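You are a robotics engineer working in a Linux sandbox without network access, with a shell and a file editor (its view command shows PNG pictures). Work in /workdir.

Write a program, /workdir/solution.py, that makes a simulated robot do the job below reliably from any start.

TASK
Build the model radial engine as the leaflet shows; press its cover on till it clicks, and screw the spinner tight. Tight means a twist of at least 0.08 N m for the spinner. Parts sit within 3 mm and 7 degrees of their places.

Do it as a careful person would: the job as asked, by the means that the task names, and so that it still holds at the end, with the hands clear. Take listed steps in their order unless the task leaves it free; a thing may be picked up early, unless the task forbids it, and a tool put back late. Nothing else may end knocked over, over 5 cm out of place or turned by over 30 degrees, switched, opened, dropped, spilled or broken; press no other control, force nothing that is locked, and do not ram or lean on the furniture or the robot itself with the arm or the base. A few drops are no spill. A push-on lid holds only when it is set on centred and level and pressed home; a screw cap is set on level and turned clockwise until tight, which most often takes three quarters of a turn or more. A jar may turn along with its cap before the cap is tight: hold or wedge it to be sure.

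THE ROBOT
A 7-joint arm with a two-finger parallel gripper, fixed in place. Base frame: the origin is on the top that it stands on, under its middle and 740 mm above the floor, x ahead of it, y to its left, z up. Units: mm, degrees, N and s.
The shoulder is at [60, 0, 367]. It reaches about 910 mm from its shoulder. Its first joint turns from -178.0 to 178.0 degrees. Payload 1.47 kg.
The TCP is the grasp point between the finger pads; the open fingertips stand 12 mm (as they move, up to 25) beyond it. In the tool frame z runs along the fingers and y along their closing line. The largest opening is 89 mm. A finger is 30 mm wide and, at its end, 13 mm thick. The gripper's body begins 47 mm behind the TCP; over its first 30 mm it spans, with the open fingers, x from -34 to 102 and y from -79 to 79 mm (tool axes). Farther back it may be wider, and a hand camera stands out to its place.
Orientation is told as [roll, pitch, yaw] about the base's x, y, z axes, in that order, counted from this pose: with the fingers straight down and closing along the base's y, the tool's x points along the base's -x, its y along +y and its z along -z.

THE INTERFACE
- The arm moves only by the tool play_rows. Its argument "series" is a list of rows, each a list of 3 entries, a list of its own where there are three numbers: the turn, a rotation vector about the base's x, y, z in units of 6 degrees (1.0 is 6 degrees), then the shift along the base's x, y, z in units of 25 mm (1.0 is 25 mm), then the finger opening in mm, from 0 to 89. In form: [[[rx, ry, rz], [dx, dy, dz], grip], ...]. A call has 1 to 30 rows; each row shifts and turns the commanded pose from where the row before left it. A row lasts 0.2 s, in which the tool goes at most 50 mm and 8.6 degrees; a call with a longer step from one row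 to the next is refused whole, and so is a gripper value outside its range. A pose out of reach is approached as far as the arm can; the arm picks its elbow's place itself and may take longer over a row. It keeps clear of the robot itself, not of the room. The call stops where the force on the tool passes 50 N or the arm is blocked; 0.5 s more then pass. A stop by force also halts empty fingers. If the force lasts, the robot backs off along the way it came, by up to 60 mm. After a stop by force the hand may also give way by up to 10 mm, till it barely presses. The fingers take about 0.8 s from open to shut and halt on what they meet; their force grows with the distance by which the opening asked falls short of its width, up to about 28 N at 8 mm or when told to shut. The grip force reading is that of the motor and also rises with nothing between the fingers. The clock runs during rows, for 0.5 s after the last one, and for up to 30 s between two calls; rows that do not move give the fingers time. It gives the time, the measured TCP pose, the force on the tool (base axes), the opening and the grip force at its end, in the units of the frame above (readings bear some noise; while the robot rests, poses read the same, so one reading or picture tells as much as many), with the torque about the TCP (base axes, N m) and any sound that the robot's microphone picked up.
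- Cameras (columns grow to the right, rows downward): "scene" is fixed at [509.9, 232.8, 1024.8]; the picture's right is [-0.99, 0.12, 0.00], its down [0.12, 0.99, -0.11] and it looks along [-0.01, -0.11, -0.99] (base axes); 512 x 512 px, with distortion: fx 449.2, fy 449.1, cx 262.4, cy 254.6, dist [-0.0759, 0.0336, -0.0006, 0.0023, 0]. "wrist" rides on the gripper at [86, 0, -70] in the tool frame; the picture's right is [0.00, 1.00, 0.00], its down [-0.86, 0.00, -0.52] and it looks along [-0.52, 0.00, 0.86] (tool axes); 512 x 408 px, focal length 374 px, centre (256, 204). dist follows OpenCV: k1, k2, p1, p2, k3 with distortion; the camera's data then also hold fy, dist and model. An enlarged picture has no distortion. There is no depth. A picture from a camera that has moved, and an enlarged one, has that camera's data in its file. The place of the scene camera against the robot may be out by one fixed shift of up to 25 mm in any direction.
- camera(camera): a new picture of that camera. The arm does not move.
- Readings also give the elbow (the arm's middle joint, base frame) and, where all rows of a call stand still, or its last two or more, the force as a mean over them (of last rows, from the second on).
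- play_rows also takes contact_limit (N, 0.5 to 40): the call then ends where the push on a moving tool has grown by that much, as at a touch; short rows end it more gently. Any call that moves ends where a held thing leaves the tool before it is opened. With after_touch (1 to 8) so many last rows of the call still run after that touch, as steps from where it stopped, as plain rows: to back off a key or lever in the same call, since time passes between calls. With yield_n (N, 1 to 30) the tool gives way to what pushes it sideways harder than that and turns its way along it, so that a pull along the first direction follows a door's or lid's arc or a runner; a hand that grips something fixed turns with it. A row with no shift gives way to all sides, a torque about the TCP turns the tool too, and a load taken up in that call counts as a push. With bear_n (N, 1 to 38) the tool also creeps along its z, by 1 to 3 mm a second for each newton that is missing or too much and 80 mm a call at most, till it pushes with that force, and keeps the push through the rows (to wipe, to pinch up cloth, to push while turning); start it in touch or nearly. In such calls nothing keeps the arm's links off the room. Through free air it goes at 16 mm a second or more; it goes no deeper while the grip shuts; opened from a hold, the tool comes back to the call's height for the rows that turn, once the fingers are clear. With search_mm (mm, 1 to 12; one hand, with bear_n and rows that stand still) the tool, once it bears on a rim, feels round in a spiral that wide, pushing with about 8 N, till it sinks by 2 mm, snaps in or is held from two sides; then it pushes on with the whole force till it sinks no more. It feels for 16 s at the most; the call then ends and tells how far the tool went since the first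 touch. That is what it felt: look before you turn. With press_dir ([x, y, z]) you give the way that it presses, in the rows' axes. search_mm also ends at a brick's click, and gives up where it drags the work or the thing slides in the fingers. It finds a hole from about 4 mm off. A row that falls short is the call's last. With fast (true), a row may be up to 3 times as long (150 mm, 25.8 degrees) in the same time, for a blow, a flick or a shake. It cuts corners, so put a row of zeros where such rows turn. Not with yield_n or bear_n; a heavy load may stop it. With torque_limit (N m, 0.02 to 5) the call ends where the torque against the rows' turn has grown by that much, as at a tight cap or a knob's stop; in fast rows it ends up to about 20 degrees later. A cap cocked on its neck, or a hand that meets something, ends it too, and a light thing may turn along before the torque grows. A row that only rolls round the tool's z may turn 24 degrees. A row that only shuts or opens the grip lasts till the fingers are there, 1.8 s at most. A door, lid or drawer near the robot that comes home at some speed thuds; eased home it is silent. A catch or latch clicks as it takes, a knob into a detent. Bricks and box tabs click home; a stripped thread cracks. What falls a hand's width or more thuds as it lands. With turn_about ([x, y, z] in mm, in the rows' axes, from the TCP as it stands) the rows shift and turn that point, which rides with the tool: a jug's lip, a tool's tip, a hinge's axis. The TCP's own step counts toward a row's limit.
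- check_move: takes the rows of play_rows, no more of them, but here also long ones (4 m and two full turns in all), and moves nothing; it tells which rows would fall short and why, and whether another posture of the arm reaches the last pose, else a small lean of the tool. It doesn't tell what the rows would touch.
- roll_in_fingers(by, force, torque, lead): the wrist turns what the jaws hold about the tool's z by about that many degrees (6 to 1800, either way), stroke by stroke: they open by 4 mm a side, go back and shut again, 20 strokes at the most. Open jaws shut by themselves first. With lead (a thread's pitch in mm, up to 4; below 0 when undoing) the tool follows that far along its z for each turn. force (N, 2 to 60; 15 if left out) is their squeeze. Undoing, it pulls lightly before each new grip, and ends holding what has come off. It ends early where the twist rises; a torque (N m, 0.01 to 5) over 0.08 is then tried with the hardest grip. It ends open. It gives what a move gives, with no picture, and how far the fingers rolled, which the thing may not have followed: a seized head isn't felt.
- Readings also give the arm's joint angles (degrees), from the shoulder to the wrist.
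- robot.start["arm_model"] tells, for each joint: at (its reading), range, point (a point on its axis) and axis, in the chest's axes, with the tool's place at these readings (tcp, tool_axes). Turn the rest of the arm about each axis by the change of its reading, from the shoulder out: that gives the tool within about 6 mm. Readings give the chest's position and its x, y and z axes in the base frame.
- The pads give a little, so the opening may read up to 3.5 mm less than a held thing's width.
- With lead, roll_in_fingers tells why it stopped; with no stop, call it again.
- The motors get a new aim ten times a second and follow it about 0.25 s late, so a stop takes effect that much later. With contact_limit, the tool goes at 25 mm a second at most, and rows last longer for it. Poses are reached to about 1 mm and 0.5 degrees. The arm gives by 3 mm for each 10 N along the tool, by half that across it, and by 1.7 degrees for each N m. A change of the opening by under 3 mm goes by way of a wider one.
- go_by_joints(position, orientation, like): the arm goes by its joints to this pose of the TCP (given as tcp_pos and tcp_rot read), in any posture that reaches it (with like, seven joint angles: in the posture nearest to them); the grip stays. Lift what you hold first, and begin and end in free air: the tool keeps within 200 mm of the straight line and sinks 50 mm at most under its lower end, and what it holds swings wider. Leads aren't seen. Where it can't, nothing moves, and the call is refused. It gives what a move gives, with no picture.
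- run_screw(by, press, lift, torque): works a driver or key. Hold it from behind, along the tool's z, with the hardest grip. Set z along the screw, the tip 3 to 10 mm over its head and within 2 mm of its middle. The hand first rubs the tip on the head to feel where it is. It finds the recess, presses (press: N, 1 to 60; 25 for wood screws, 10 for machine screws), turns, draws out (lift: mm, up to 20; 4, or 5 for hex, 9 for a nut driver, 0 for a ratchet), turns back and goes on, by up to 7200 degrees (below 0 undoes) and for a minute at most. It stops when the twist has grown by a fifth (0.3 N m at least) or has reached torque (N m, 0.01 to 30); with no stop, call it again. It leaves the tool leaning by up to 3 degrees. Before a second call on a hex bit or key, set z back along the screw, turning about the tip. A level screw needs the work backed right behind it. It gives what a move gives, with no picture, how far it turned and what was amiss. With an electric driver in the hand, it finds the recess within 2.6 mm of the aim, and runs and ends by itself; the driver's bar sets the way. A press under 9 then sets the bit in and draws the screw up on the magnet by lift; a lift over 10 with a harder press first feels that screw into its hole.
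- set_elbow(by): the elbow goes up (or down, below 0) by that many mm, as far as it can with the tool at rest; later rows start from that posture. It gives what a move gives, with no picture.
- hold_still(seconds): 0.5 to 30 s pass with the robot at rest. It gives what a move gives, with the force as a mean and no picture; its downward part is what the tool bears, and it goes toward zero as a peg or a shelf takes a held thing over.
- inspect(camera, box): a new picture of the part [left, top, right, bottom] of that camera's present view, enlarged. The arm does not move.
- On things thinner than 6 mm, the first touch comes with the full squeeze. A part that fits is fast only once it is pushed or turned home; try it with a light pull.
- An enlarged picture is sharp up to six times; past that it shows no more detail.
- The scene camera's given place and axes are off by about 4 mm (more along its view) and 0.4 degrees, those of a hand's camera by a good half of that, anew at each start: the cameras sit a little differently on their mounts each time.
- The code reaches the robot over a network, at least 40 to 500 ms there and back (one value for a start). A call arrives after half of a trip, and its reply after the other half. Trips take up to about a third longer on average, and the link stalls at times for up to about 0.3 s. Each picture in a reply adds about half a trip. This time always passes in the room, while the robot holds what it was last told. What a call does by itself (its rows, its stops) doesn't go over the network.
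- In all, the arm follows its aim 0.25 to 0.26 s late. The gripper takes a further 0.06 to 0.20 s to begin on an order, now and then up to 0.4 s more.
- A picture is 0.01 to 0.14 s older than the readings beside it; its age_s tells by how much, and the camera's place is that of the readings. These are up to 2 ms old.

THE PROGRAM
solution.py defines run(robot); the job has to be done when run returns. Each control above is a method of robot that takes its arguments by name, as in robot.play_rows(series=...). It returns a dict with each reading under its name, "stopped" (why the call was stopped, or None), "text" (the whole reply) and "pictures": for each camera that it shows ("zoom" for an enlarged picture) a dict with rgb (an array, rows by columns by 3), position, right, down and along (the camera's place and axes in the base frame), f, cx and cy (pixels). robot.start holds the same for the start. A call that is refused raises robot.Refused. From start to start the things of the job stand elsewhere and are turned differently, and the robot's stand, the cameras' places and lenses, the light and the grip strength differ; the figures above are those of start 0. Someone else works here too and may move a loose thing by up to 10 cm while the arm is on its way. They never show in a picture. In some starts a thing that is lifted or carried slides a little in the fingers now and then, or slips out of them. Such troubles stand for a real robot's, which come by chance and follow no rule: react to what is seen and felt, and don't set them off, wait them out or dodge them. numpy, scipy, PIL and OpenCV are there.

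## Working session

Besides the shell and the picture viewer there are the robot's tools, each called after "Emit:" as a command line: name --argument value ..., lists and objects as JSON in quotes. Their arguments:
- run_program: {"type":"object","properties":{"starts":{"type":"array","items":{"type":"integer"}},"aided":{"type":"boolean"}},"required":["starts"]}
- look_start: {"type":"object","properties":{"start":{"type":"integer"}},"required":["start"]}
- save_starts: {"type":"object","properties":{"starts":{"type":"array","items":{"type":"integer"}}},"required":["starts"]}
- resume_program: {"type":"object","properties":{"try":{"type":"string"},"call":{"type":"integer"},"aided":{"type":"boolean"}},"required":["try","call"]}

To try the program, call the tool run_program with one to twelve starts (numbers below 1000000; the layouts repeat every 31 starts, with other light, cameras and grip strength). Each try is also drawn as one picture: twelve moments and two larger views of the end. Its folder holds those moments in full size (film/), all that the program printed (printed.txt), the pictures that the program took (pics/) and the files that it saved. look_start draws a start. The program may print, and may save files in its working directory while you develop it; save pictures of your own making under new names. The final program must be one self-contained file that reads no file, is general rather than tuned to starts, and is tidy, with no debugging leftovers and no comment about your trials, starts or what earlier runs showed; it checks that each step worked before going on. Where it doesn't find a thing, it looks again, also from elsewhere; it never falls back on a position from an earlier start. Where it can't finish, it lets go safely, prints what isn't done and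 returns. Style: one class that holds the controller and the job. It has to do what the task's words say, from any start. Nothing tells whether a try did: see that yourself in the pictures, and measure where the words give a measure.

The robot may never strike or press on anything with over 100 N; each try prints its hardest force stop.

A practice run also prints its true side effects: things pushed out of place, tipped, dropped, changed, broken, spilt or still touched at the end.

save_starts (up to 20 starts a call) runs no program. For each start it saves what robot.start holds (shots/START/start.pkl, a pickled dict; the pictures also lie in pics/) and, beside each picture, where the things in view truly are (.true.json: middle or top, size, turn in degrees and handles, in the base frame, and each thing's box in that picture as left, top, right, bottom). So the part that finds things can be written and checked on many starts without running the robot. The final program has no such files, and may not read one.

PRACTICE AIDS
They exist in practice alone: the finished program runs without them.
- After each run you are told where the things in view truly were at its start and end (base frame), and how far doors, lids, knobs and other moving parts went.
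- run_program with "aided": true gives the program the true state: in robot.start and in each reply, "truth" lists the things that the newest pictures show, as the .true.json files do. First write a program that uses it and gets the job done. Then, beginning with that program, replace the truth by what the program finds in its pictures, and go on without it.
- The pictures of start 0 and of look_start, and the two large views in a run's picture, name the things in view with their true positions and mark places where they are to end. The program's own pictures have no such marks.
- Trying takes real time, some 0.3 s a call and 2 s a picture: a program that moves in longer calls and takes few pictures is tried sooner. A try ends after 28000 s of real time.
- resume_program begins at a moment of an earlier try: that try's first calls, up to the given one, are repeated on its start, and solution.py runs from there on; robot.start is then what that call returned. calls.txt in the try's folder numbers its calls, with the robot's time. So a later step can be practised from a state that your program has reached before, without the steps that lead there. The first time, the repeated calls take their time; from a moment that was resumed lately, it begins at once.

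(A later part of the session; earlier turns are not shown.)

```bash
cd /workdir && cat src/m_job.py
```

```text
# ---------------------------------------------------------------- the job

ATTEMPTS = 30


class EngineBuilder:
    def __init__(self, robot):
        self.robot = robot
        self.kit = build_kit()
        self.case = shape(crankcase_solids(), 2.5)
        self.arm = arm_of(robot.start)
        self.fastened = set()
        self.note(robot.start)
        self.aim, self.opening = self.hand, FULL_OPENING
        self.lens = robot.start["pictures"]["wrist"]
        self.mount = inverse(self.hand) @ camera_pose(self.lens)
        self.camera_error = np.zeros(6)
        self.mat = self.engine = self.leaflet = self.posts = self.sights = None
        self.held = self.handled = self.refuge = None
        self.loose, self.built, self.doubted, self.tried, self.surveys = [], [], [], [], 0

    # ---- moving

    def note(self, reply):
        self.reply, self.hand = reply, pose_of(reply["tcp_pos"], reply["tcp_rot"])
        if re.search("heard.*(snap|click)", reply["text"]) and self.handled is self.kit["cover"]:
            self.fastened.add("cover")
        return reply

    def rows_through(self, poses):
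        return [[(rotvec_between(a, b) / 6).tolist(), ((b - a)[:3, 3] / 25).tolist(), float(self.opening)]
                for a, b in zip([self.aim] + poses, poses)]

    def play(self, poses, **options):
        """Run the hand through the poses; gives the reason if it was stopped on the way."""
        for first in range(0, len(poses), 30):
            batch = poses[first:first + 30]
            reply = self.note(self.robot.play_rows(series=self.rows_through(batch), **options))
            reason = reply["stopped"] or ("out of reach" in reply["text"] and "out of reach")
            self.aim = self.hand if reason else batch[-1]
            if reason:
                return reason
        return None

    def glide(self, poses, **options):
        """A move through free air, ending at rest, where the arm's standing error is taken into account."""
        reason = self.play(poses + poses[-1:], **options)
        if reason:
            raise RuntimeError(f"the arm was stopped ({reason})")
        self.aim = nudged(self.aim, 0.75 * np.r_[(self.hand - self.aim)[:3, 3], rotvec_between(self.aim, self.hand)])

    def steer(self, goal):
        """A short move that is corrected until the hand really stands at the goal."""
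        for _ in range(3):
            self.glide(line(self.aim, goal, 5))
            if distance(self.hand[:3, 3], goal[:3, 3]) < 0.8:
                break

    def carried_points(self):
        points = hand_points(round(self.opening), round(min(self.opening + 10, FULL_OPENING)))
        return points if self.held is None else np.vstack([points, apply(self.held.pose, self.held.part.rough.points)])

    def route(self, goal):
        """Up, round the base no higher than it takes to clear everything, and down to the goal."""
        start, end = polar(self.aim), polar(goal)
        end[1] = start[1] + wrap(end[1] - start[1])
        way = np.linspace(start, end, 25)
        if distance(self.aim[:2, 3], goal[:2, 3]) > 8 or np.linalg.norm(rotvec_between(self.aim, goal)) > 8:
            hands, heights = np.array([from_polar(q) for q in way]), np.maximum(widened(self.heights(), 8), MAT_TOP + 22)
            needed = ndimage.maximum_filter1d(way[:, 2] + 25 - hand_clearance(heights, hands, self.carried_points()), 5)
            apart = np.linalg.norm(hands[:, None, :2, 3] - hands[:, :2, 3], axis=2)
            way[:, 2] = np.maximum(way[:, 2], (needed - 0.5 * apart).max(1))
        stations = np.vstack([start, way, end])
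        corners = [from_polar(q) for q in stations]
        marks = np.cumsum([0] + [max(distance(a[:3, 3], b[:3, 3]) / 36, np.linalg.norm(rotvec_between(a, b)) / 7.5) + 1e-6
                                 for a, b in zip(corners, corners[1:])])
        stops = np.r_[np.linspace(0, marks[-1], int(marks[-1]) + 2)[1:], max(marks[-1] - 0.2, 0.8 * marks[-1])]
        return [from_polar([np.interp(stop, marks, column) for column in stations.T]) for stop in np.sort(stops)]

    def in_reach(self, route, then):
        chosen = [route[k] for k in np.unique(np.linspace(0, len(route) - 1, 30 - len(then)).round().astype(int))] + list(then)
        return "fall short" not in self.robot.check_move(series=self.rows_through(chosen))["text"]

    def narrow(self):
        """Whether the elbow would meet the wall behind the leaflet if it swung out."""
        return apply(inverse(self.engine), SHOULDER)[0] + ELBOW_SWING + ELBOW_RADIUS > WALL_X

    def elbow_room(self, poses):
        """How far the elbow would stay from the wall on the way through the poses."""
        return WALL_X - ELBOW_RADIUS - apply(inverse(self.engine), elbow_path(self.arm, self.reply["joint angles"], poses))[:, 0].max()

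    def travel(self, goal, then=()):
        """Go to a goal from which the arm can also go on to the poses in then; false if it is out of reach."""
        twist = max(abs(self.reply["joint angles"][2]), abs(self.reply["joint angles"][4]))
        route = self.route(goal)
        if self.narrow() and folded(np.array([*route, *then])).any():
            return False
        cramped = self.elbow_room([*route, *then]) < 60
        if cramped or (twist > 65 and self.held is None) or not self.in_reach(route, then):
            if twist < 12 and not cramped:
                return False
            self.set_posture(goal)
            route = self.route(goal)
            if self.elbow_room([*route, *then]) < 25 or not self.in_reach(route, then):
                return False
        self.glide(route)
        return True

    def set_posture(self, goal):
        """Go by the joints to a place high over the goal, so that the elbow ends up on top and the wrist untwisted."""
        def high_over(pose):
            radius, bearing, *_, spin = polar(pose)
            return np.array([np.clip(radius, 360, 520), bearing, 340, 0, 0, spin])

        self.play(line(self.aim, shift(Z * np.clip(260 - self.aim[2, 3], 0, 70)) @ self.aim, 30))
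        self.glide(line(self.aim, from_polar(high_over(self.aim)), 30))
        place = high_over(goal)
        pose = from_polar(place)
        orientation = Rotation.from_matrix((pose @ FINGERS_DOWN)[:3, :3]).as_euler("xyz", degrees=True)
        self.note(self.robot.go_by_joints(position=pose[:3, 3].tolist(), orientation=orientation.tolist(),
                                          like=[place[1], -10, 0, 125, 0, 55, 180 - place[5]]))
        self.aim = pose

    def assembly(self):
        """The engine as far as it is built, as (pose, shape) pairs."""
        return [(self.engine, self.case)] + [(self.engine @ item.pose, item.part.model) for item in self.built]

    def fixtures(self):
        return self.assembly() + [(self.mat, FRAME), (self.leaflet, LEAFLET)]

    def heights(self, without=None):
        loose = [(item.pose, item.part.model) for item in self.loose if item is not without]
        return height_map([(self.mat, MAT), (self.mat, RAILS), (self.mat, WALL)] + self.fixtures() + loose)

    def room(self, item=None):
        """Height maps with and without a loose part, widened by some margins."""
        return Record(all=margin_maps(self.heights()), rest=margin_maps(self.heights(item)), narrow=self.narrow(), seating={})

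    # ---- looking

    def photo(self, box, others=()):
        """An enlarged picture from the hand's camera; the fingers and the (pose, shape) pairs in others may hide things."""
        picture = self.robot.inspect(camera="wrist", box=[int(v) for v in box])["pictures"]["zoom"]
        hiding = [finger_faces(self.hand, self.reply["width"])] + [apply(pose, model.triangles) for pose, model in others]
        return make_view(picture, self.camera_error, np.vstack(hiding))

    def close_up(self, centre, radius, others=()):
        """An enlarged picture of the ball round centre."""
        local = apply(inverse(self.hand @ self.mount), centre)
        size = np.array(self.lens["rgb"].shape[1::-1])
        middle = local[:2] / local[2] * self.lens["f"] + (self.lens["cx"], self.lens["cy"])
        span = size * np.clip(2 * radius * self.lens["f"] / local[2] / size[1], 1 / 6, 1)
        corner = np.clip(middle - span / 2, 0, size - span)
        return self.photo(np.r_[corner, corner + span], others)

    def sighting(self, target, way, slant, reach, above=10.0):
        """The hand's pose with the camera at reach from target, on its side toward the heading way,
        slant degrees off the vertical; the target shows that many degrees above the picture's middle."""
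        ray = self.mount[:3, :3] @ apply(turn(X * above), Z)
        pitch = np.degrees(np.arctan2(-ray[0], ray[2])) - slant
        hand = turn(Z * (way + 180)) @ turn(Y * pitch) @ FINGERS_DOWN
        return shift(target - apply(hand, self.mount[:3, 3] + ray * reach)) @ hand

    def measure_case(self, frame, attempt):
        """Find the crankcase near the mat's frame, and with it the hand camera's place on its mount; gives the match."""
        centre = apply(frame, Z * CASE_TOP)
        bearing = heading(centre - SHOULDER) + (0, 15, -15)[attempt]
        view = self.close_up(centre, 125 + 35 * attempt)
        guesses = [frame @ turn(Z * (quarter + off)) for quarter in range(0, 360, 90) for off in range(-6, 7, 3)]
        poses = search(self.case, guesses, [view], centre, 50 + 30 * attempt, 1.5)
        self.engine, _ = max((fit(self.case, pose, [view], prior=(pose, UPRIGHT)) for pose in poses), key=lambda entry: entry[1])
        self.mat, self.leaflet = self.engine, self.engine @ shift(200, 0, -MAT_TOP)
        centre, pictures = apply(self.engine, Z * CASE_TOP), [view.picture]
        for way, slant, reach in ((-100, 30, 200), (-30, 40, 170), (30, 10, 190), (100, 30, 220)):
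            if self.travel(self.sighting(centre, bearing + way, slant, reach)):
                pictures.append(self.close_up(centre, 68).picture)
        self.engine, self.camera_error, match = calibrate(self.case, *rough_mounting(self.case, self.engine, centre, pictures), pictures)
        self.mat = self.engine
        return match

    def find_engine(self):
        """Find the mat, then the crankcase on it, and choose two viewpoints for watching over the work."""
        size = self.robot.start["pictures"]["scene"]["rgb"].shape[1::-1]
        views = [make_view(self.robot.inspect(camera="scene", box=[0, 0, *size])["pictures"]["zoom"])]
        for attempt in range(3):
            frame = find_mat(views)
            overhead = self.sighting(apply(frame, Z * CASE_TOP), heading(frame[:3, 3] - SHOULDER), 5, 330 + 50 * attempt)
            self.set_posture(overhead)
            self.glide(line(self.aim, overhead, 30))
            views.append(make_view(self.robot.camera(camera="wrist")["pictures"]["wrist"]))
            if self.measure_case(frame, attempt) > 0.3:
                centre = apply(self.engine, Z * 50)
                self.posts = [self.sighting(centre, heading(centre - SHOULDER) + way, 22, 290, 6) for way in (-60, 60)]
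                self.sights = self.look_at_engine()[0]
                return
        raise RuntimeError("the crankcase is not found")

    def look_at_engine(self, centre=None, radius=0):
        """Pictures of the whole engine from its two viewpoints, and enlarged ones of the ball round centre."""
        wholes, details, self.opening = [None, None], [], FULL_OPENING
        for k in np.argsort([np.linalg.norm(rotvec_between(self.aim, post)) for post in self.posts]):
            if not self.travel(self.posts[k]):
                raise RuntimeError("the engine's viewpoint is out of reach")
            wholes[k] = self.close_up(apply(self.engine, Z * 50), 105)
            details += [self.close_up(centre, radius, self.assembly())] if radius else []
        self.refit_engine(wholes)
        for view in wholes:
            view.engine = self.engine
        return wholes, details

    def survey(self):
        """Look over the mat and the table round it, strip by strip, for the leaflet and the parts still to be built in."""
        along = self.mat[:3, 1] * np.sign(self.mat[:3, 1] @ (self.mat[:3, 3] - SHOULDER))
        across, further = ((25, 0), (25, 0), (-40, 45), (90, -30))[self.surveys % 4]
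        views, self.opening, self.surveys = [], FULL_OPENING, self.surveys + 1
        for strip, slant in ((-1, 20), (0, 3), (1, -5)):
            self.travel(self.sighting(apply(self.mat, X * across) + along * (255 * strip + further), heading(along), slant, 440))
            views += [self.photo((left, 0, left + 351, 280)) for left in (0, 161)]
        plan = make_plan(views, self.mat)
        if (leaflet := find_leaflet(plan, self.mat)) is not None:
            self.leaflet = leaflet
        built = [item.part.name for item in self.built]
        wanted = [(part, ORDER.count(name) - built.count(name)) for name, part in self.kit.items()]
        found = find_parts(views, plan, self.mat, self.fixtures() + [(np.eye(4), STAND)], [w for w in wanted if w[1]], self.doubted)
        for item in self.loose:
            if (sum(other.part is item.part for other in found) < ORDER.count(item.part.name) - built.count(item.part.name)
                    and all(distance(item.middle, other.middle) > 15 for other in found)):
                item.studied = False
                found.append(item)
        self.loose = found

    def forget(self, item):
        self.loose = [other for other in self.loose if other is not item]

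    def viewpoints(self, target, reach):
        """Two hand poses from which the camera sees target from well apart."""
        heights, points, bearing = widened(self.heights(), 8), self.carried_points(), heading(target - SHOULDER)
        options = []
        for way, slant, above in itertools.product(range(-150, 151, 30), (-40, -25, -10, 5, 20, 35, 48, 60), (10, -3)):
            hand = self.sighting(target, bearing + way, slant, reach, above)
            ray = unit(apply(hand, self.mount[:3, 3]) - target)
            cost = strain(hand) + (slant / 50) ** 2 + 0.2 * (above < 0) + 10 * folded(hand)
            if (cost < np.inf and hand_clearance(heights, hand, points) > 25
                    and clearance(heights, target + ray * np.arange(35, reach, 4)[:, None], True) > 0):
                options.append((cost, hand, ray))
        pairs = [(a[0] + b[0] + np.linalg.norm(rotvec_between(a[1], b[1])) / 150 + max(30 - angle(a[2], b[2]), 0) / 4, a[1], b[1])
                 for a, b in itertools.combinations(sorted(options, key=lambda option: option[0])[:40], 2)]
        if not pairs:
            raise RuntimeError("no clear view")
        hands = min(pairs, key=lambda pair: pair[0])[1:]
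        return sorted(hands, key=lambda hand: np.linalg.norm(rotvec_between(self.aim, hand)))

    def look_round(self, centre, radius):
        """Enlarged pictures of a place from two sides."""
        views, self.opening = [], FULL_OPENING
        for hand in self.viewpoints(centre, max(185, 3.2 * radius)):
            if self.travel(hand):
< truncated lines 258-375 >
...+= [(expected @ turn(Z * yaw), fine, slack) for yaw in (-12, -8, -4, 4, 8, 12)]
        if held.part.name == "cylinder" and held.width < 22:
            trials += [(expected @ turn(X * roll, Z * 10), fine, rolling) for roll in (-14, -7, 7, 14)]
        poses = [fit(held.part.model, guess, [view], sigmas, (guess, belief))[0] for guess, sigmas, belief in trials]
        pose = max(poses, key=lambda pose: evidence(held.part.model, pose, [view]) * (1.12 if pose is poses[0] else 1))
        held.pose = inverse(self.hand) @ pose
        return distance(apply(pose, held.part.middle), apply(expected, held.part.middle)) > 2.5 or angle(pose[:3, 2], expected[:3, 2]) > 5

    def refit_engine(self, views):
        """The crankcase has some play in its frame, and the mat may slide: measure where it stands now."""
        rigid = joined([(np.eye(4), self.case)] + [(item.pose, item.part.model) for item in self.built if item.part.name == "cover"])
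        covering = [apply(self.engine @ item.pose, item.part.model.triangles) for item in self.built if item.part.name != "cover"]
        if self.held is not None:
            covering.append(apply(self.hand @ self.held.pose, self.held.part.model.triangles))
        views = [Record(**{**vars(view), "hiding": np.vstack([view.hiding] + covering)}) for view in views]
        belief = UPRIGHT + np.diag([2, 2, 0, 0, 0, 2])
        pose, match = fit(rigid, self.engine, views, (0.8, 0.4, 0.2, 0.15), (self.engine, belief))
        if match < 0.22 and len(views) > 1:
            guesses = [self.engine @ turn(Z * yaw) for yaw in range(-6, 7, 2)]
            whole = joined([(np.eye(4), self.case)] + [(item.pose, item.part.rough) for item in self.built])
            poses = search(whole, guesses, views, apply(pose, Z * 40), 20, 1.0, 2)
            fits = [fit(rigid, guess, views, prior=(guess, belief)) for guess in poses]
            pose, match = max([(pose, 1.2 * match)] + fits, key=lambda entry: entry[1])
        self.engine = pose
        if distance(pose[:3, 3], self.mat[:3, 3]) > 4:
            self.mat = pose

    def shortfall(self, target):
        return (self.hand @ self.held.pose)[2, 3] - target[2, 3]

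    def lower_onto(self, target, entry, slack=2.0):
        """Lower the held part, slowly where it enters (at that height) and arrives. Where it is held up, press lightly
        and move the way the lead-in pushes it. Gives how far it stopped short."""
        aside, stalls, held_up = np.zeros(3), 0, False

        def hand(short):
            return shift(aside + Z * short) @ target @ inverse(self.held.pose)

        for _ in range(20):
            before = self.shortfall(target)
            if held_up:
                self.play([hand(before - 2.3)] * 3)
                force = np.array(self.reply.get("mean force", self.reply["ft_force"]))
                aside[:2] += 0.17 * force[:2] * (np.linalg.norm(force[:2]) > 0.8)
                held_up = force[2] > 2.5 or self.shortfall(target) < 3
                stalls = stalls + 1 if held_up and self.shortfall(target) > before - 0.8 else 0
            else:
                poses = [self.aim]
                for short, step in ((entry - target[2, 3] - 8, 1.5), (3, 3), (-0.8, 1.5)):
                    if -1 < short < (poses[-1] @ self.held.pose)[2, 3] - target[2, 3]:
                        poses += line(poses[-1], hand(short), step)
                self.play(poses[1:], contact_limit=6)
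                held_up = True
            if self.shortfall(target) < (slack if stalls else 0.9) or stalls > 3 or not self.holding():
                break
        return self.shortfall(target)

    def let_go(self):
        """Open the fingers and take them straight up, clear of the part."""
        self.play([self.hand])
        self.set_fingers(self.held.width + RELEASE, 2)
        self.held = self.refuge = None
        free, clear = (shift(Z * rise) @ self.aim for rise in (12, max(45, MAT_TOP + SHAFT_TOP + 32 - self.aim[2, 3])))
        self.play(line(self.aim, free, 4) + line(free, clear, 15))

    def stage(self, plan):
        """Set the held part down on the mat, to take it anew."""
        part, berth = self.held.part, plan.berth
        if not self.travel(shift(Z * 20) @ berth @ inverse(self.held.pose)):
            raise RuntimeError("the place on the mat is out of reach")
        self.measure_held()
        self.lower_onto(berth, berth[2, 3] + 8, 10)
        self.let_go()
        self.loose.append(Record(part=part, pose=plan.settled, middle=apply(plan.settled, part.middle), studied=False))

    def build_in(self, berth):
        """Take the held part to its seat, push it home and let go."""
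        part, seat = self.held.part, inverse(self.engine) @ berth
        entry = MAT_TOP + ENTRY_HEIGHT.get(part.name, SHAFT_TOP)

        def above(gap):
            return shift(Z * (entry + gap - berth[2, 3])) @ self.engine @ seat @ inverse(self.held.pose)

        if not self.travel(above(9), [berth @ inverse(self.held.pose)]):
            raise RuntimeError(f"the seat of the {part.name} is out of reach")
        for attempt in range(6):
            self.refuge = above(9)
            slid, seated = self.measure_held(), berth @ inverse(self.held.pose)
            if slid and (strain(seated) == np.inf or hand_clearance(self.heights(), seated, self.carried_points()[:600]) < -1):
                raise RuntimeError(f"the {part.name} has slid in the fingers")
            self.refit_engine([self.close_up(apply(self.engine, Z * 60), 62)])
            aside = shift(level(90 * attempt) * 0.8 * (attempt > 1))
            self.steer(aside @ above(4))
            short = self.lower_onto(aside @ self.engine @ seat, entry)
            if short < (9 if part.name in ("cover", "spinner") else 3) and (part.name != "cover" or self.press_cover()):
                break
            self.glide(line(self.aim, above(9), 4))
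        else:
            raise RuntimeError(f"the {part.name} does not go in")
        if part.name == "spinner":
            self.screw_spinner()
        self.let_go()
        self.check_seat(part, shift(Z * (SEAT_HEIGHT[part.name] - seat[2, 3])) @ seat)

    def press_cover(self):
        """Press the cover home, harder and harder; true when it has clicked."""
        for _ in range(14):
            self.play([shift(-Z * 1.2) @ self.aim])
            if self.reply["ft_force"][2] > (12 if "cover" in self.fastened else 38):
                break
        return "cover" in self.fastened

    def roll(self, degrees):
        """Turn the spinner on its thread; gives how far the fingers rolled."""
        self.note(self.robot.roll_in_fingers(by=degrees, force=15, torque=0.12 if degrees > 0 else 0.3, lead=1.1 * np.sign(degrees)))
        self.aim = self.hand
        return abs(self.reply.get("fingers rolled", degrees))

    def screw_spinner(self):
        """Take the spinner along its axis and turn it until it is tight; undo it if it binds too early."""
        top = self.hand @ self.held.pose
        coaxial = shift(*self.engine[:2, 3], top[2, 3] + 2.5 + fingertip(self.held.width)) @ turn(Z * (heading(self.hand[:3, 1]) - 90)) @ FINGERS_DOWN
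        if distance(coaxial[:2, 3], self.hand[:2, 3]) > 1.2 or angle(self.hand[:3, 2], -Z) > 1.5:
            self.play([self.hand])
            self.set_fingers(self.held.width + 10, 2)
            self.glide(line(self.aim, shift(Z * 8) @ self.aim, 4) + line(shift(Z * 8) @ self.aim, shift(Z * 8) @ coaxial, 4))
            self.steer(coaxial)
        self.refuge, rolled = shift(Z * 40) @ self.hand, 0
        for _ in range(5):
            rolled += self.roll(720)
            if "rose to the torque" in self.reply["text"] and rolled > 400:
                self.fastened.add("spinner")
                return
            if "rose to the torque" in self.reply["text"]:
                break
        self.roll(-min(rolled + 180, 1800))
        self.set_fingers(self.held.width + 10, 2)
        raise RuntimeError("the spinner is not tight")

    def accept(self, part, pose, wholes):
        """Count a part that was seen in that pose as built in if it sits in a free seat, or is fast already."""
        seats = self.seats(part)
        seat = min(seats.poses[seats.costs == 0], key=lambda seat: np.abs(apply(seat - pose, 30 * np.eye(3))).sum())
        sits = (distance(apply(pose, part.middle), apply(seat, part.middle)) < 2.4 and angle(pose[:3, 2], Z) < 5.5
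                and (not part.period or angle(pose[:3, 0], seat[:3, 0]) < 5.5))
        if part.name != ORDER[len(self.built)] or not (part.name in self.fastened if part.name in ("cover", "spinner") else sits):
            return False
        if part.name == "cover":
            seat = seat @ turn(Z * heading((inverse(seat) @ pose)[:3, 0]))
        self.built.append(Record(part=part, pose=inverse(self.engine) @ seat))
        self.sights, self.handled = wholes, None
        return True

    def check_seat(self, part, seat):
        """Look at a part that was just let go in the engine."""
        wholes, views = self.look_at_engine(apply(self.engine @ seat, part.middle), part.radius + 12)
        guesses = [shift(Z * rise) @ self.engine @ seat for rise in (0, 3, 6, 9)]
        guesses += [guesses[0] @ turn(Z * yaw) for yaw in (-18, -12, -6, 6, 12, 18) if part.period in (120, 180)]
        pose, match = max((fit(part.model, guess, views, prior=(guess, np.diag([3, 3, 0.1, 0.3, 0.3, 0.05]))) for guess in guesses),
                          key=lambda entry: entry[1])
        if not ((match > 0.6 * part.match or part.name in self.fastened) and self.accept(part, pose, wholes)):
            raise RuntimeError(f"the {part.name} does not sit in its place")

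    def options(self, part):
        """Loose parts with a way to plan for them: any on the engine, those of that kind (the handiest first), their neighbours."""
        for item in self.loose:
            if distance(item.middle[:2], self.engine[:2, 3]) < 70:
                yield item, plans_for if item.part is part else staging_plans
        items = sorted((item for item in self.loose if item.part is part), key=lambda item: (item.pose[2, 2] < 0.9, abs(polar(item.pose)[0] - 480)))
        for planner in (plans_for, skewed_plans, push_plans):
            yield from ((item, planner) for item in items)
        for item in items:
            near = sorted((other for other in self.loose if other is not item), key=lambda other: distance(other.middle, item.middle))
            yield from ((other, staging_plans) for other in near[:3] if distance(other.middle, item.middle) < 90 + other.part.radius)

    def reach_for(self, part):
        """Measure a loose part, plan for it and go to it."""
        for item, planner in self.options(part):
            if not item.studied and not self.study(item):
                self.doubted.append(item.middle)
                self.forget(item)
                raise RuntimeError(f"the {item.part.name} is not where it was")
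            plans = planner(item.part, item.pose, self.seats(item.part), self.room(item), self.mat)
            fresh = (plan for plan in plans if all(np.abs(apply(plan.pick.hand, 50 * np.eye(3)) - apply(hand, 50 * np.eye(3))).max() > 7
                                                   for hand in self.tried))
            for plan in itertools.islice(fresh, 6):
                pick, self.opening = plan.pick, plan.pick.opening
                self.tried.append(pick.hand)
                in_and_out = [pick.hand, shift(Z * pick.lift) @ pick.hand, *line(shift(Z * pick.lift) @ pick.hand, pick.hover, 20)]
                if self.travel(pick.hover, in_and_out):
                    return item, plan
        raise RuntimeError(f"no {part.name} can be taken")

    def put_down(self):
        """Set the held part down on the mat, however it sits in the fingers."""
        part, room = self.held.part, self.room()
        pick = Record(grasp=inverse(self.held.pose), width=self.held.width, cost=0.0)
        plans = set_downs(part, pick, lyings_of(part, self.hand @ self.held.pose, room, self.mat), room)
        plan = min(plans, key=lambda plan: plan.cost, default=None)
        if plan is None:
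            raise RuntimeError(f"there is no room to put the {part.name} down")
        self.stage(plan)

    def free_hand(self):
        """Back off from where the hand is at work, and put down whatever is still between the fingers."""
        if self.refuge is not None:
            self.play(line(self.aim, self.refuge, 6))
            self.refuge = None
        if self.held is not None and self.reply["width"] > self.opening + 3:
            self.held.width = self.reply["width"]
            self.put_down()
            return True
        self.held = None
        return False

    def recover(self):
        """After a step that failed: free the hand, or else look at everything anew."""
        if not self.free_hand():
            self.survey()
            if self.handled is not None:
                self.search_engine(self.handled)

    def step(self, part):
        """One move toward building in a part: a push, a change of grasp on the mat, or the way to its seat."""
        item, plan = self.reach_for(part)
        if plan.action == "push":
            self.push(item, plan)
            return
        self.pick_up(item, plan.pick)
        if plan.action == "seat":
            self.build_in(plan.berth)
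        else:
            self.stage(plan)

    def fetch(self, name):
        """Build in one part of that name."""
        self.tried, failed, count = [], False, len(self.built)
        for _ in range(ATTEMPTS):
            try:
                if failed:
                    self.recover()
                else:
                    self.step(self.kit[name])
                failed = False
            except Exception as trouble:
                print(f"{trouble}; trying again")
                failed = True
            if len(self.built) > count:
                return
        raise RuntimeError(f"the {name} could not be built in")

    def give_up(self, trouble):
        """Say what is left undone, let go of anything held and take the hand clear."""
        print(f"Stopped: {trouble}. Not built in: {', '.join(ORDER[len(self.built):])}.")
        try:
            self.free_hand()
        except (RuntimeError, self.robot.Refused):
            if self.held is not None:
                self.play(line(self.aim, shift(-Z * self.aim[2, 3]) @ self.aim, 3), contact_limit=4)
                self.let_go()
        self.play(line(self.aim, shift(Z * np.clip(220 - self.aim[2, 3], 0, 120)) @ self.aim, 10), contact_limit=6)

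    def build(self):
        try:
            self.find_engine()
            self.survey()
            for name in ORDER:
                self.fetch(name)
            print("The engine is built, its cover has clicked and its spinner is tight.")
        except (RuntimeError, self.robot.Refused) as trouble:
            self.give_up(trouble)


def run(robot):
    EngineBuilder(robot).build()
```

```bash
cd /workdir && sed -n 256,378p src/m_job.py
```

```text
        for hand in self.viewpoints(centre, max(185, 3.2 * radius)):
            if self.travel(hand):
                views.append(self.close_up(centre, radius + 14, self.assembly()))
        if not views:
            raise RuntimeError("no view is in reach")
        return views

    def study(self, item):
        """Measure a loose part; false if it is not there."""
        part = item.part
        item.views = self.look_round(item.middle, part.radius)
        yaw = heading(item.pose[:3, 0]) if part.name in ("cylinder", "propeller") else None
        pose, match = likeliest(part, lying_fits(part, item.middle, item.views, self.mat, yaw, 15, 3), item.views, self.mat)
        if match < 1.3 * part.match or self.handled is part:
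            fits = [(pose, match + 0.03)] + tumbled_fits(part, item.middle, item.views, 18)
            pose, match = likeliest(part, fits, item.views, self.mat)
            match -= 0.03 * (pose is fits[0][0])
        doubts = sum(distance(item.middle, place) < 14 for place in self.doubted)
        item.studied = match > part.match * 0.85 ** min(doubts, 2) and mat_share(part.model, pose, item.views[0]) < 0.3
        if item.studied:
            item.pose = shift(Z * np.clip(sunk(part, pose, self.mat), 0, 1.5)) @ pose
            item.middle = apply(item.pose, part.middle)
        return item.studied

    def search_engine(self, part):
        """Look for a part that has come to lie on the engine, where that has changed since the last step."""
        wholes, heights = self.look_at_engine()[0], height_map([(self.mat, MAT), (self.mat, FRAME)] + self.assembly())
        changes, support = [changed(now, before) for now, before in zip(wholes, self.sights)], widened(heights, 2)
        for place in lumps(part, wholes, changes, heights):
            views = self.look_round(place, part.radius + 6)
            fits = [(pose, match, agreement(part, pose, wholes, changes, self.assembly()))
                    for pose, match in tumbled_fits(part, place, views, max(12, part.radius / 3))
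                    if clearance(support, apply(pose, part.model.points)) < 2.5 and mat_share(part.model, pose, views[0]) < 0.3]
            pose, match, agreed = max(fits, key=lambda entry: entry[1] + 0.4 * entry[2], default=(None, 0, 0))
            if match > 0.85 * part.match and agreed > 0.5:
                middle = apply(pose, part.middle)
                self.loose = [item for item in self.loose if distance(item.middle, middle) > 15]
                if not self.accept(part, pose, wholes):
                    self.loose.append(Record(part=part, pose=pose, middle=middle, views=views, studied=True))
                return

    # ---- handling

    def set_fingers(self, opening, rows=1):
        self.opening = float(np.clip(opening, 0, FULL_OPENING))
        self.play([self.aim] * rows)

    def seats(self, part):
        """Poses (with a cost) in which a part may be let go in the engine."""
        cover = next((item.pose for item in self.built if item.part.name == "cover"), np.eye(4))
        if part.name == "cylinder":
            places = [turn(Z * 360 * k / 7) @ shift(50.6, 0, SEAT_HEIGHT[part.name]) for k in range(7)]
        elif part.name == "small gear":
            places = [shift(apply(cover, level(120 * k) * PIN_CIRCLE) * (1, 1, 0) + Z * COVER_TOP) for k in range(3)]
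        else:
            places = [shift(Z * SEAT_HEIGHT[part.name]) @ turn(Z * 90 * (part.period == 180))]
        taken = [item.pose[:3, 3] for item in self.built if item.part is part]
        places = [place for place in places if all(distance(place[:3, 3], other) > 8 for other in taken)]
        drops = (0, 3, 6, 9, 11) if part.name == "large gear" else (0,)
        poses, costs = zip(*[(self.engine @ place @ shift(Z * drop) @ spin, drop / 20)
                             for place in places for spin in part.turns for drop in drops])
        return Record(poses=np.array(poses), costs=np.array(costs))

    def go_in(self, item, pick):
        """From the place where it waits, take the hand in to the part; gives the pose that it aimed at."""
        part, self.refuge, item.studied = item.part, pick.hover, False
        view = self.close_up(item.middle, part.radius + 10, self.assembly())
        match = fit(part.model, item.pose, [view], (0.6, 0.3, 0.15), (item.pose, np.diag([1, 1, 30, 3, 3, 0.3])))[1]
        if match < 0.13 and pick.grasp is not None:
            raise RuntimeError(f"the {part.name} is not where it was")
        hand = fit(part.model, item.pose, item.views + [view], (0.4, 0.2, 0.15))[0] @ inverse(item.pose) @ pick.hand
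        self.glide(line(self.aim, hand @ shift(-Z * 22), 5), contact_limit=6)
        stopped = self.play(line(self.aim, hand @ shift(-Z * 6), 4) + line(hand @ shift(-Z * 6), hand, 2) + [hand], contact_limit=6)
        if stopped and distance(self.hand[:3, 3], hand[:3, 3]) > 2.5:
            raise RuntimeError(f"the fingers met something at the {part.name}")
        if stopped:
            self.play([shift(Z * 0.7) @ self.hand])
        return hand

    def pick_up(self, item, pick):
        """Go in round the part, close and lift."""
        hand = self.go_in(item, pick)
        self.set_fingers(pick.width - 10, 2)
        if not -4.5 < self.reply["width"] - pick.width < 3:
            self.set_fingers(pick.opening, 2)
            raise RuntimeError(f"the fingers missed the {item.part.name}")
        slide = apply(inverse(self.hand), hand[:3, 3]) * (1, 0, 1)
        self.held, self.handled = Record(part=item.part, pose=shift(slide) @ inverse(pick.grasp), width=pick.width), item.part
        self.forget(item)
        raised = shift(Z * pick.lift) @ hand
        self.glide(line(self.aim, raised, 4) + line(raised, pick.hover, 12))
        self.refuge = None

    def push(self, item, plan):
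        """Set the shut fingers down behind a part and push it along."""
        start = self.go_in(item, plan.pick)
        self.play(line(self.aim, shift(plan.step) @ start, 4), contact_limit=4)
        moved_by = shift((self.hand - start)[:3, 3] * (1, 1, 0))
        item.pose, item.middle, self.refuge = moved_by @ item.pose, apply(moved_by, item.middle), None
        free = shift(-unit(plan.step) * 4) @ moved_by
        self.glide(line(self.aim, free @ start, 4) + line(free @ start, free @ plan.pick.hover, 8))

    def holding(self):
        return -4.5 < self.reply["width"] - self.held.width < 3

    def measure_held(self):
        """Find from a picture how the part sits in the fingers; true if it has slid."""
        held = self.held
        if not self.holding():
            raise RuntimeError(f"the {held.part.name} is not in the fingers")
        expected, fine = self.hand @ held.pose, (0.8, 0.4, 0.2, 0.15)
        view = self.close_up(apply(expected, held.part.middle), held.part.radius + 6, self.assembly())
        lever = apply(self.hand, Z * (fingertip(held.width) - 5)) - expected[:3, 3]
        to_pads = np.kron(np.eye(2), self.hand[:3, :3].T) @ np.block([[np.eye(3), np.radians(np.cross(np.eye(3), lever).T)],
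                                                                      [np.zeros((3, 3)), np.eye(3)]])
        stiff, slack, rolling = (to_pads.T @ np.diag(belief) @ to_pads for belief in
                                 ((1, 3, 100, 30, 30, 1), (0.2, 3, 0.5, 3, 0.05, 1), (0.5, 3, 10, 0.1, 3, 1)))
        trials = [(expected, fine, stiff), (expected, (2.5, 1.5) + fine, slack)]
        if held.part.period in (120, 180) and distance(expected[:2, 3], self.hand[:2, 3]) < 25:
            trials += [(expected @ turn(Z * yaw), fine, slack) for yaw in (-12, -8, -4, 4, 8, 12)]
        if held.part.name == "cylinder" and held.width < 22:
            trials += [(expected @ turn(X * roll, Z * 10), fine, rolling) for roll in (-14, -7, 7, 14)]
        poses = [fit(held.part.model, guess, [view], sigmas, (guess, belief))[0] for guess, sigmas, belief in trials]
```

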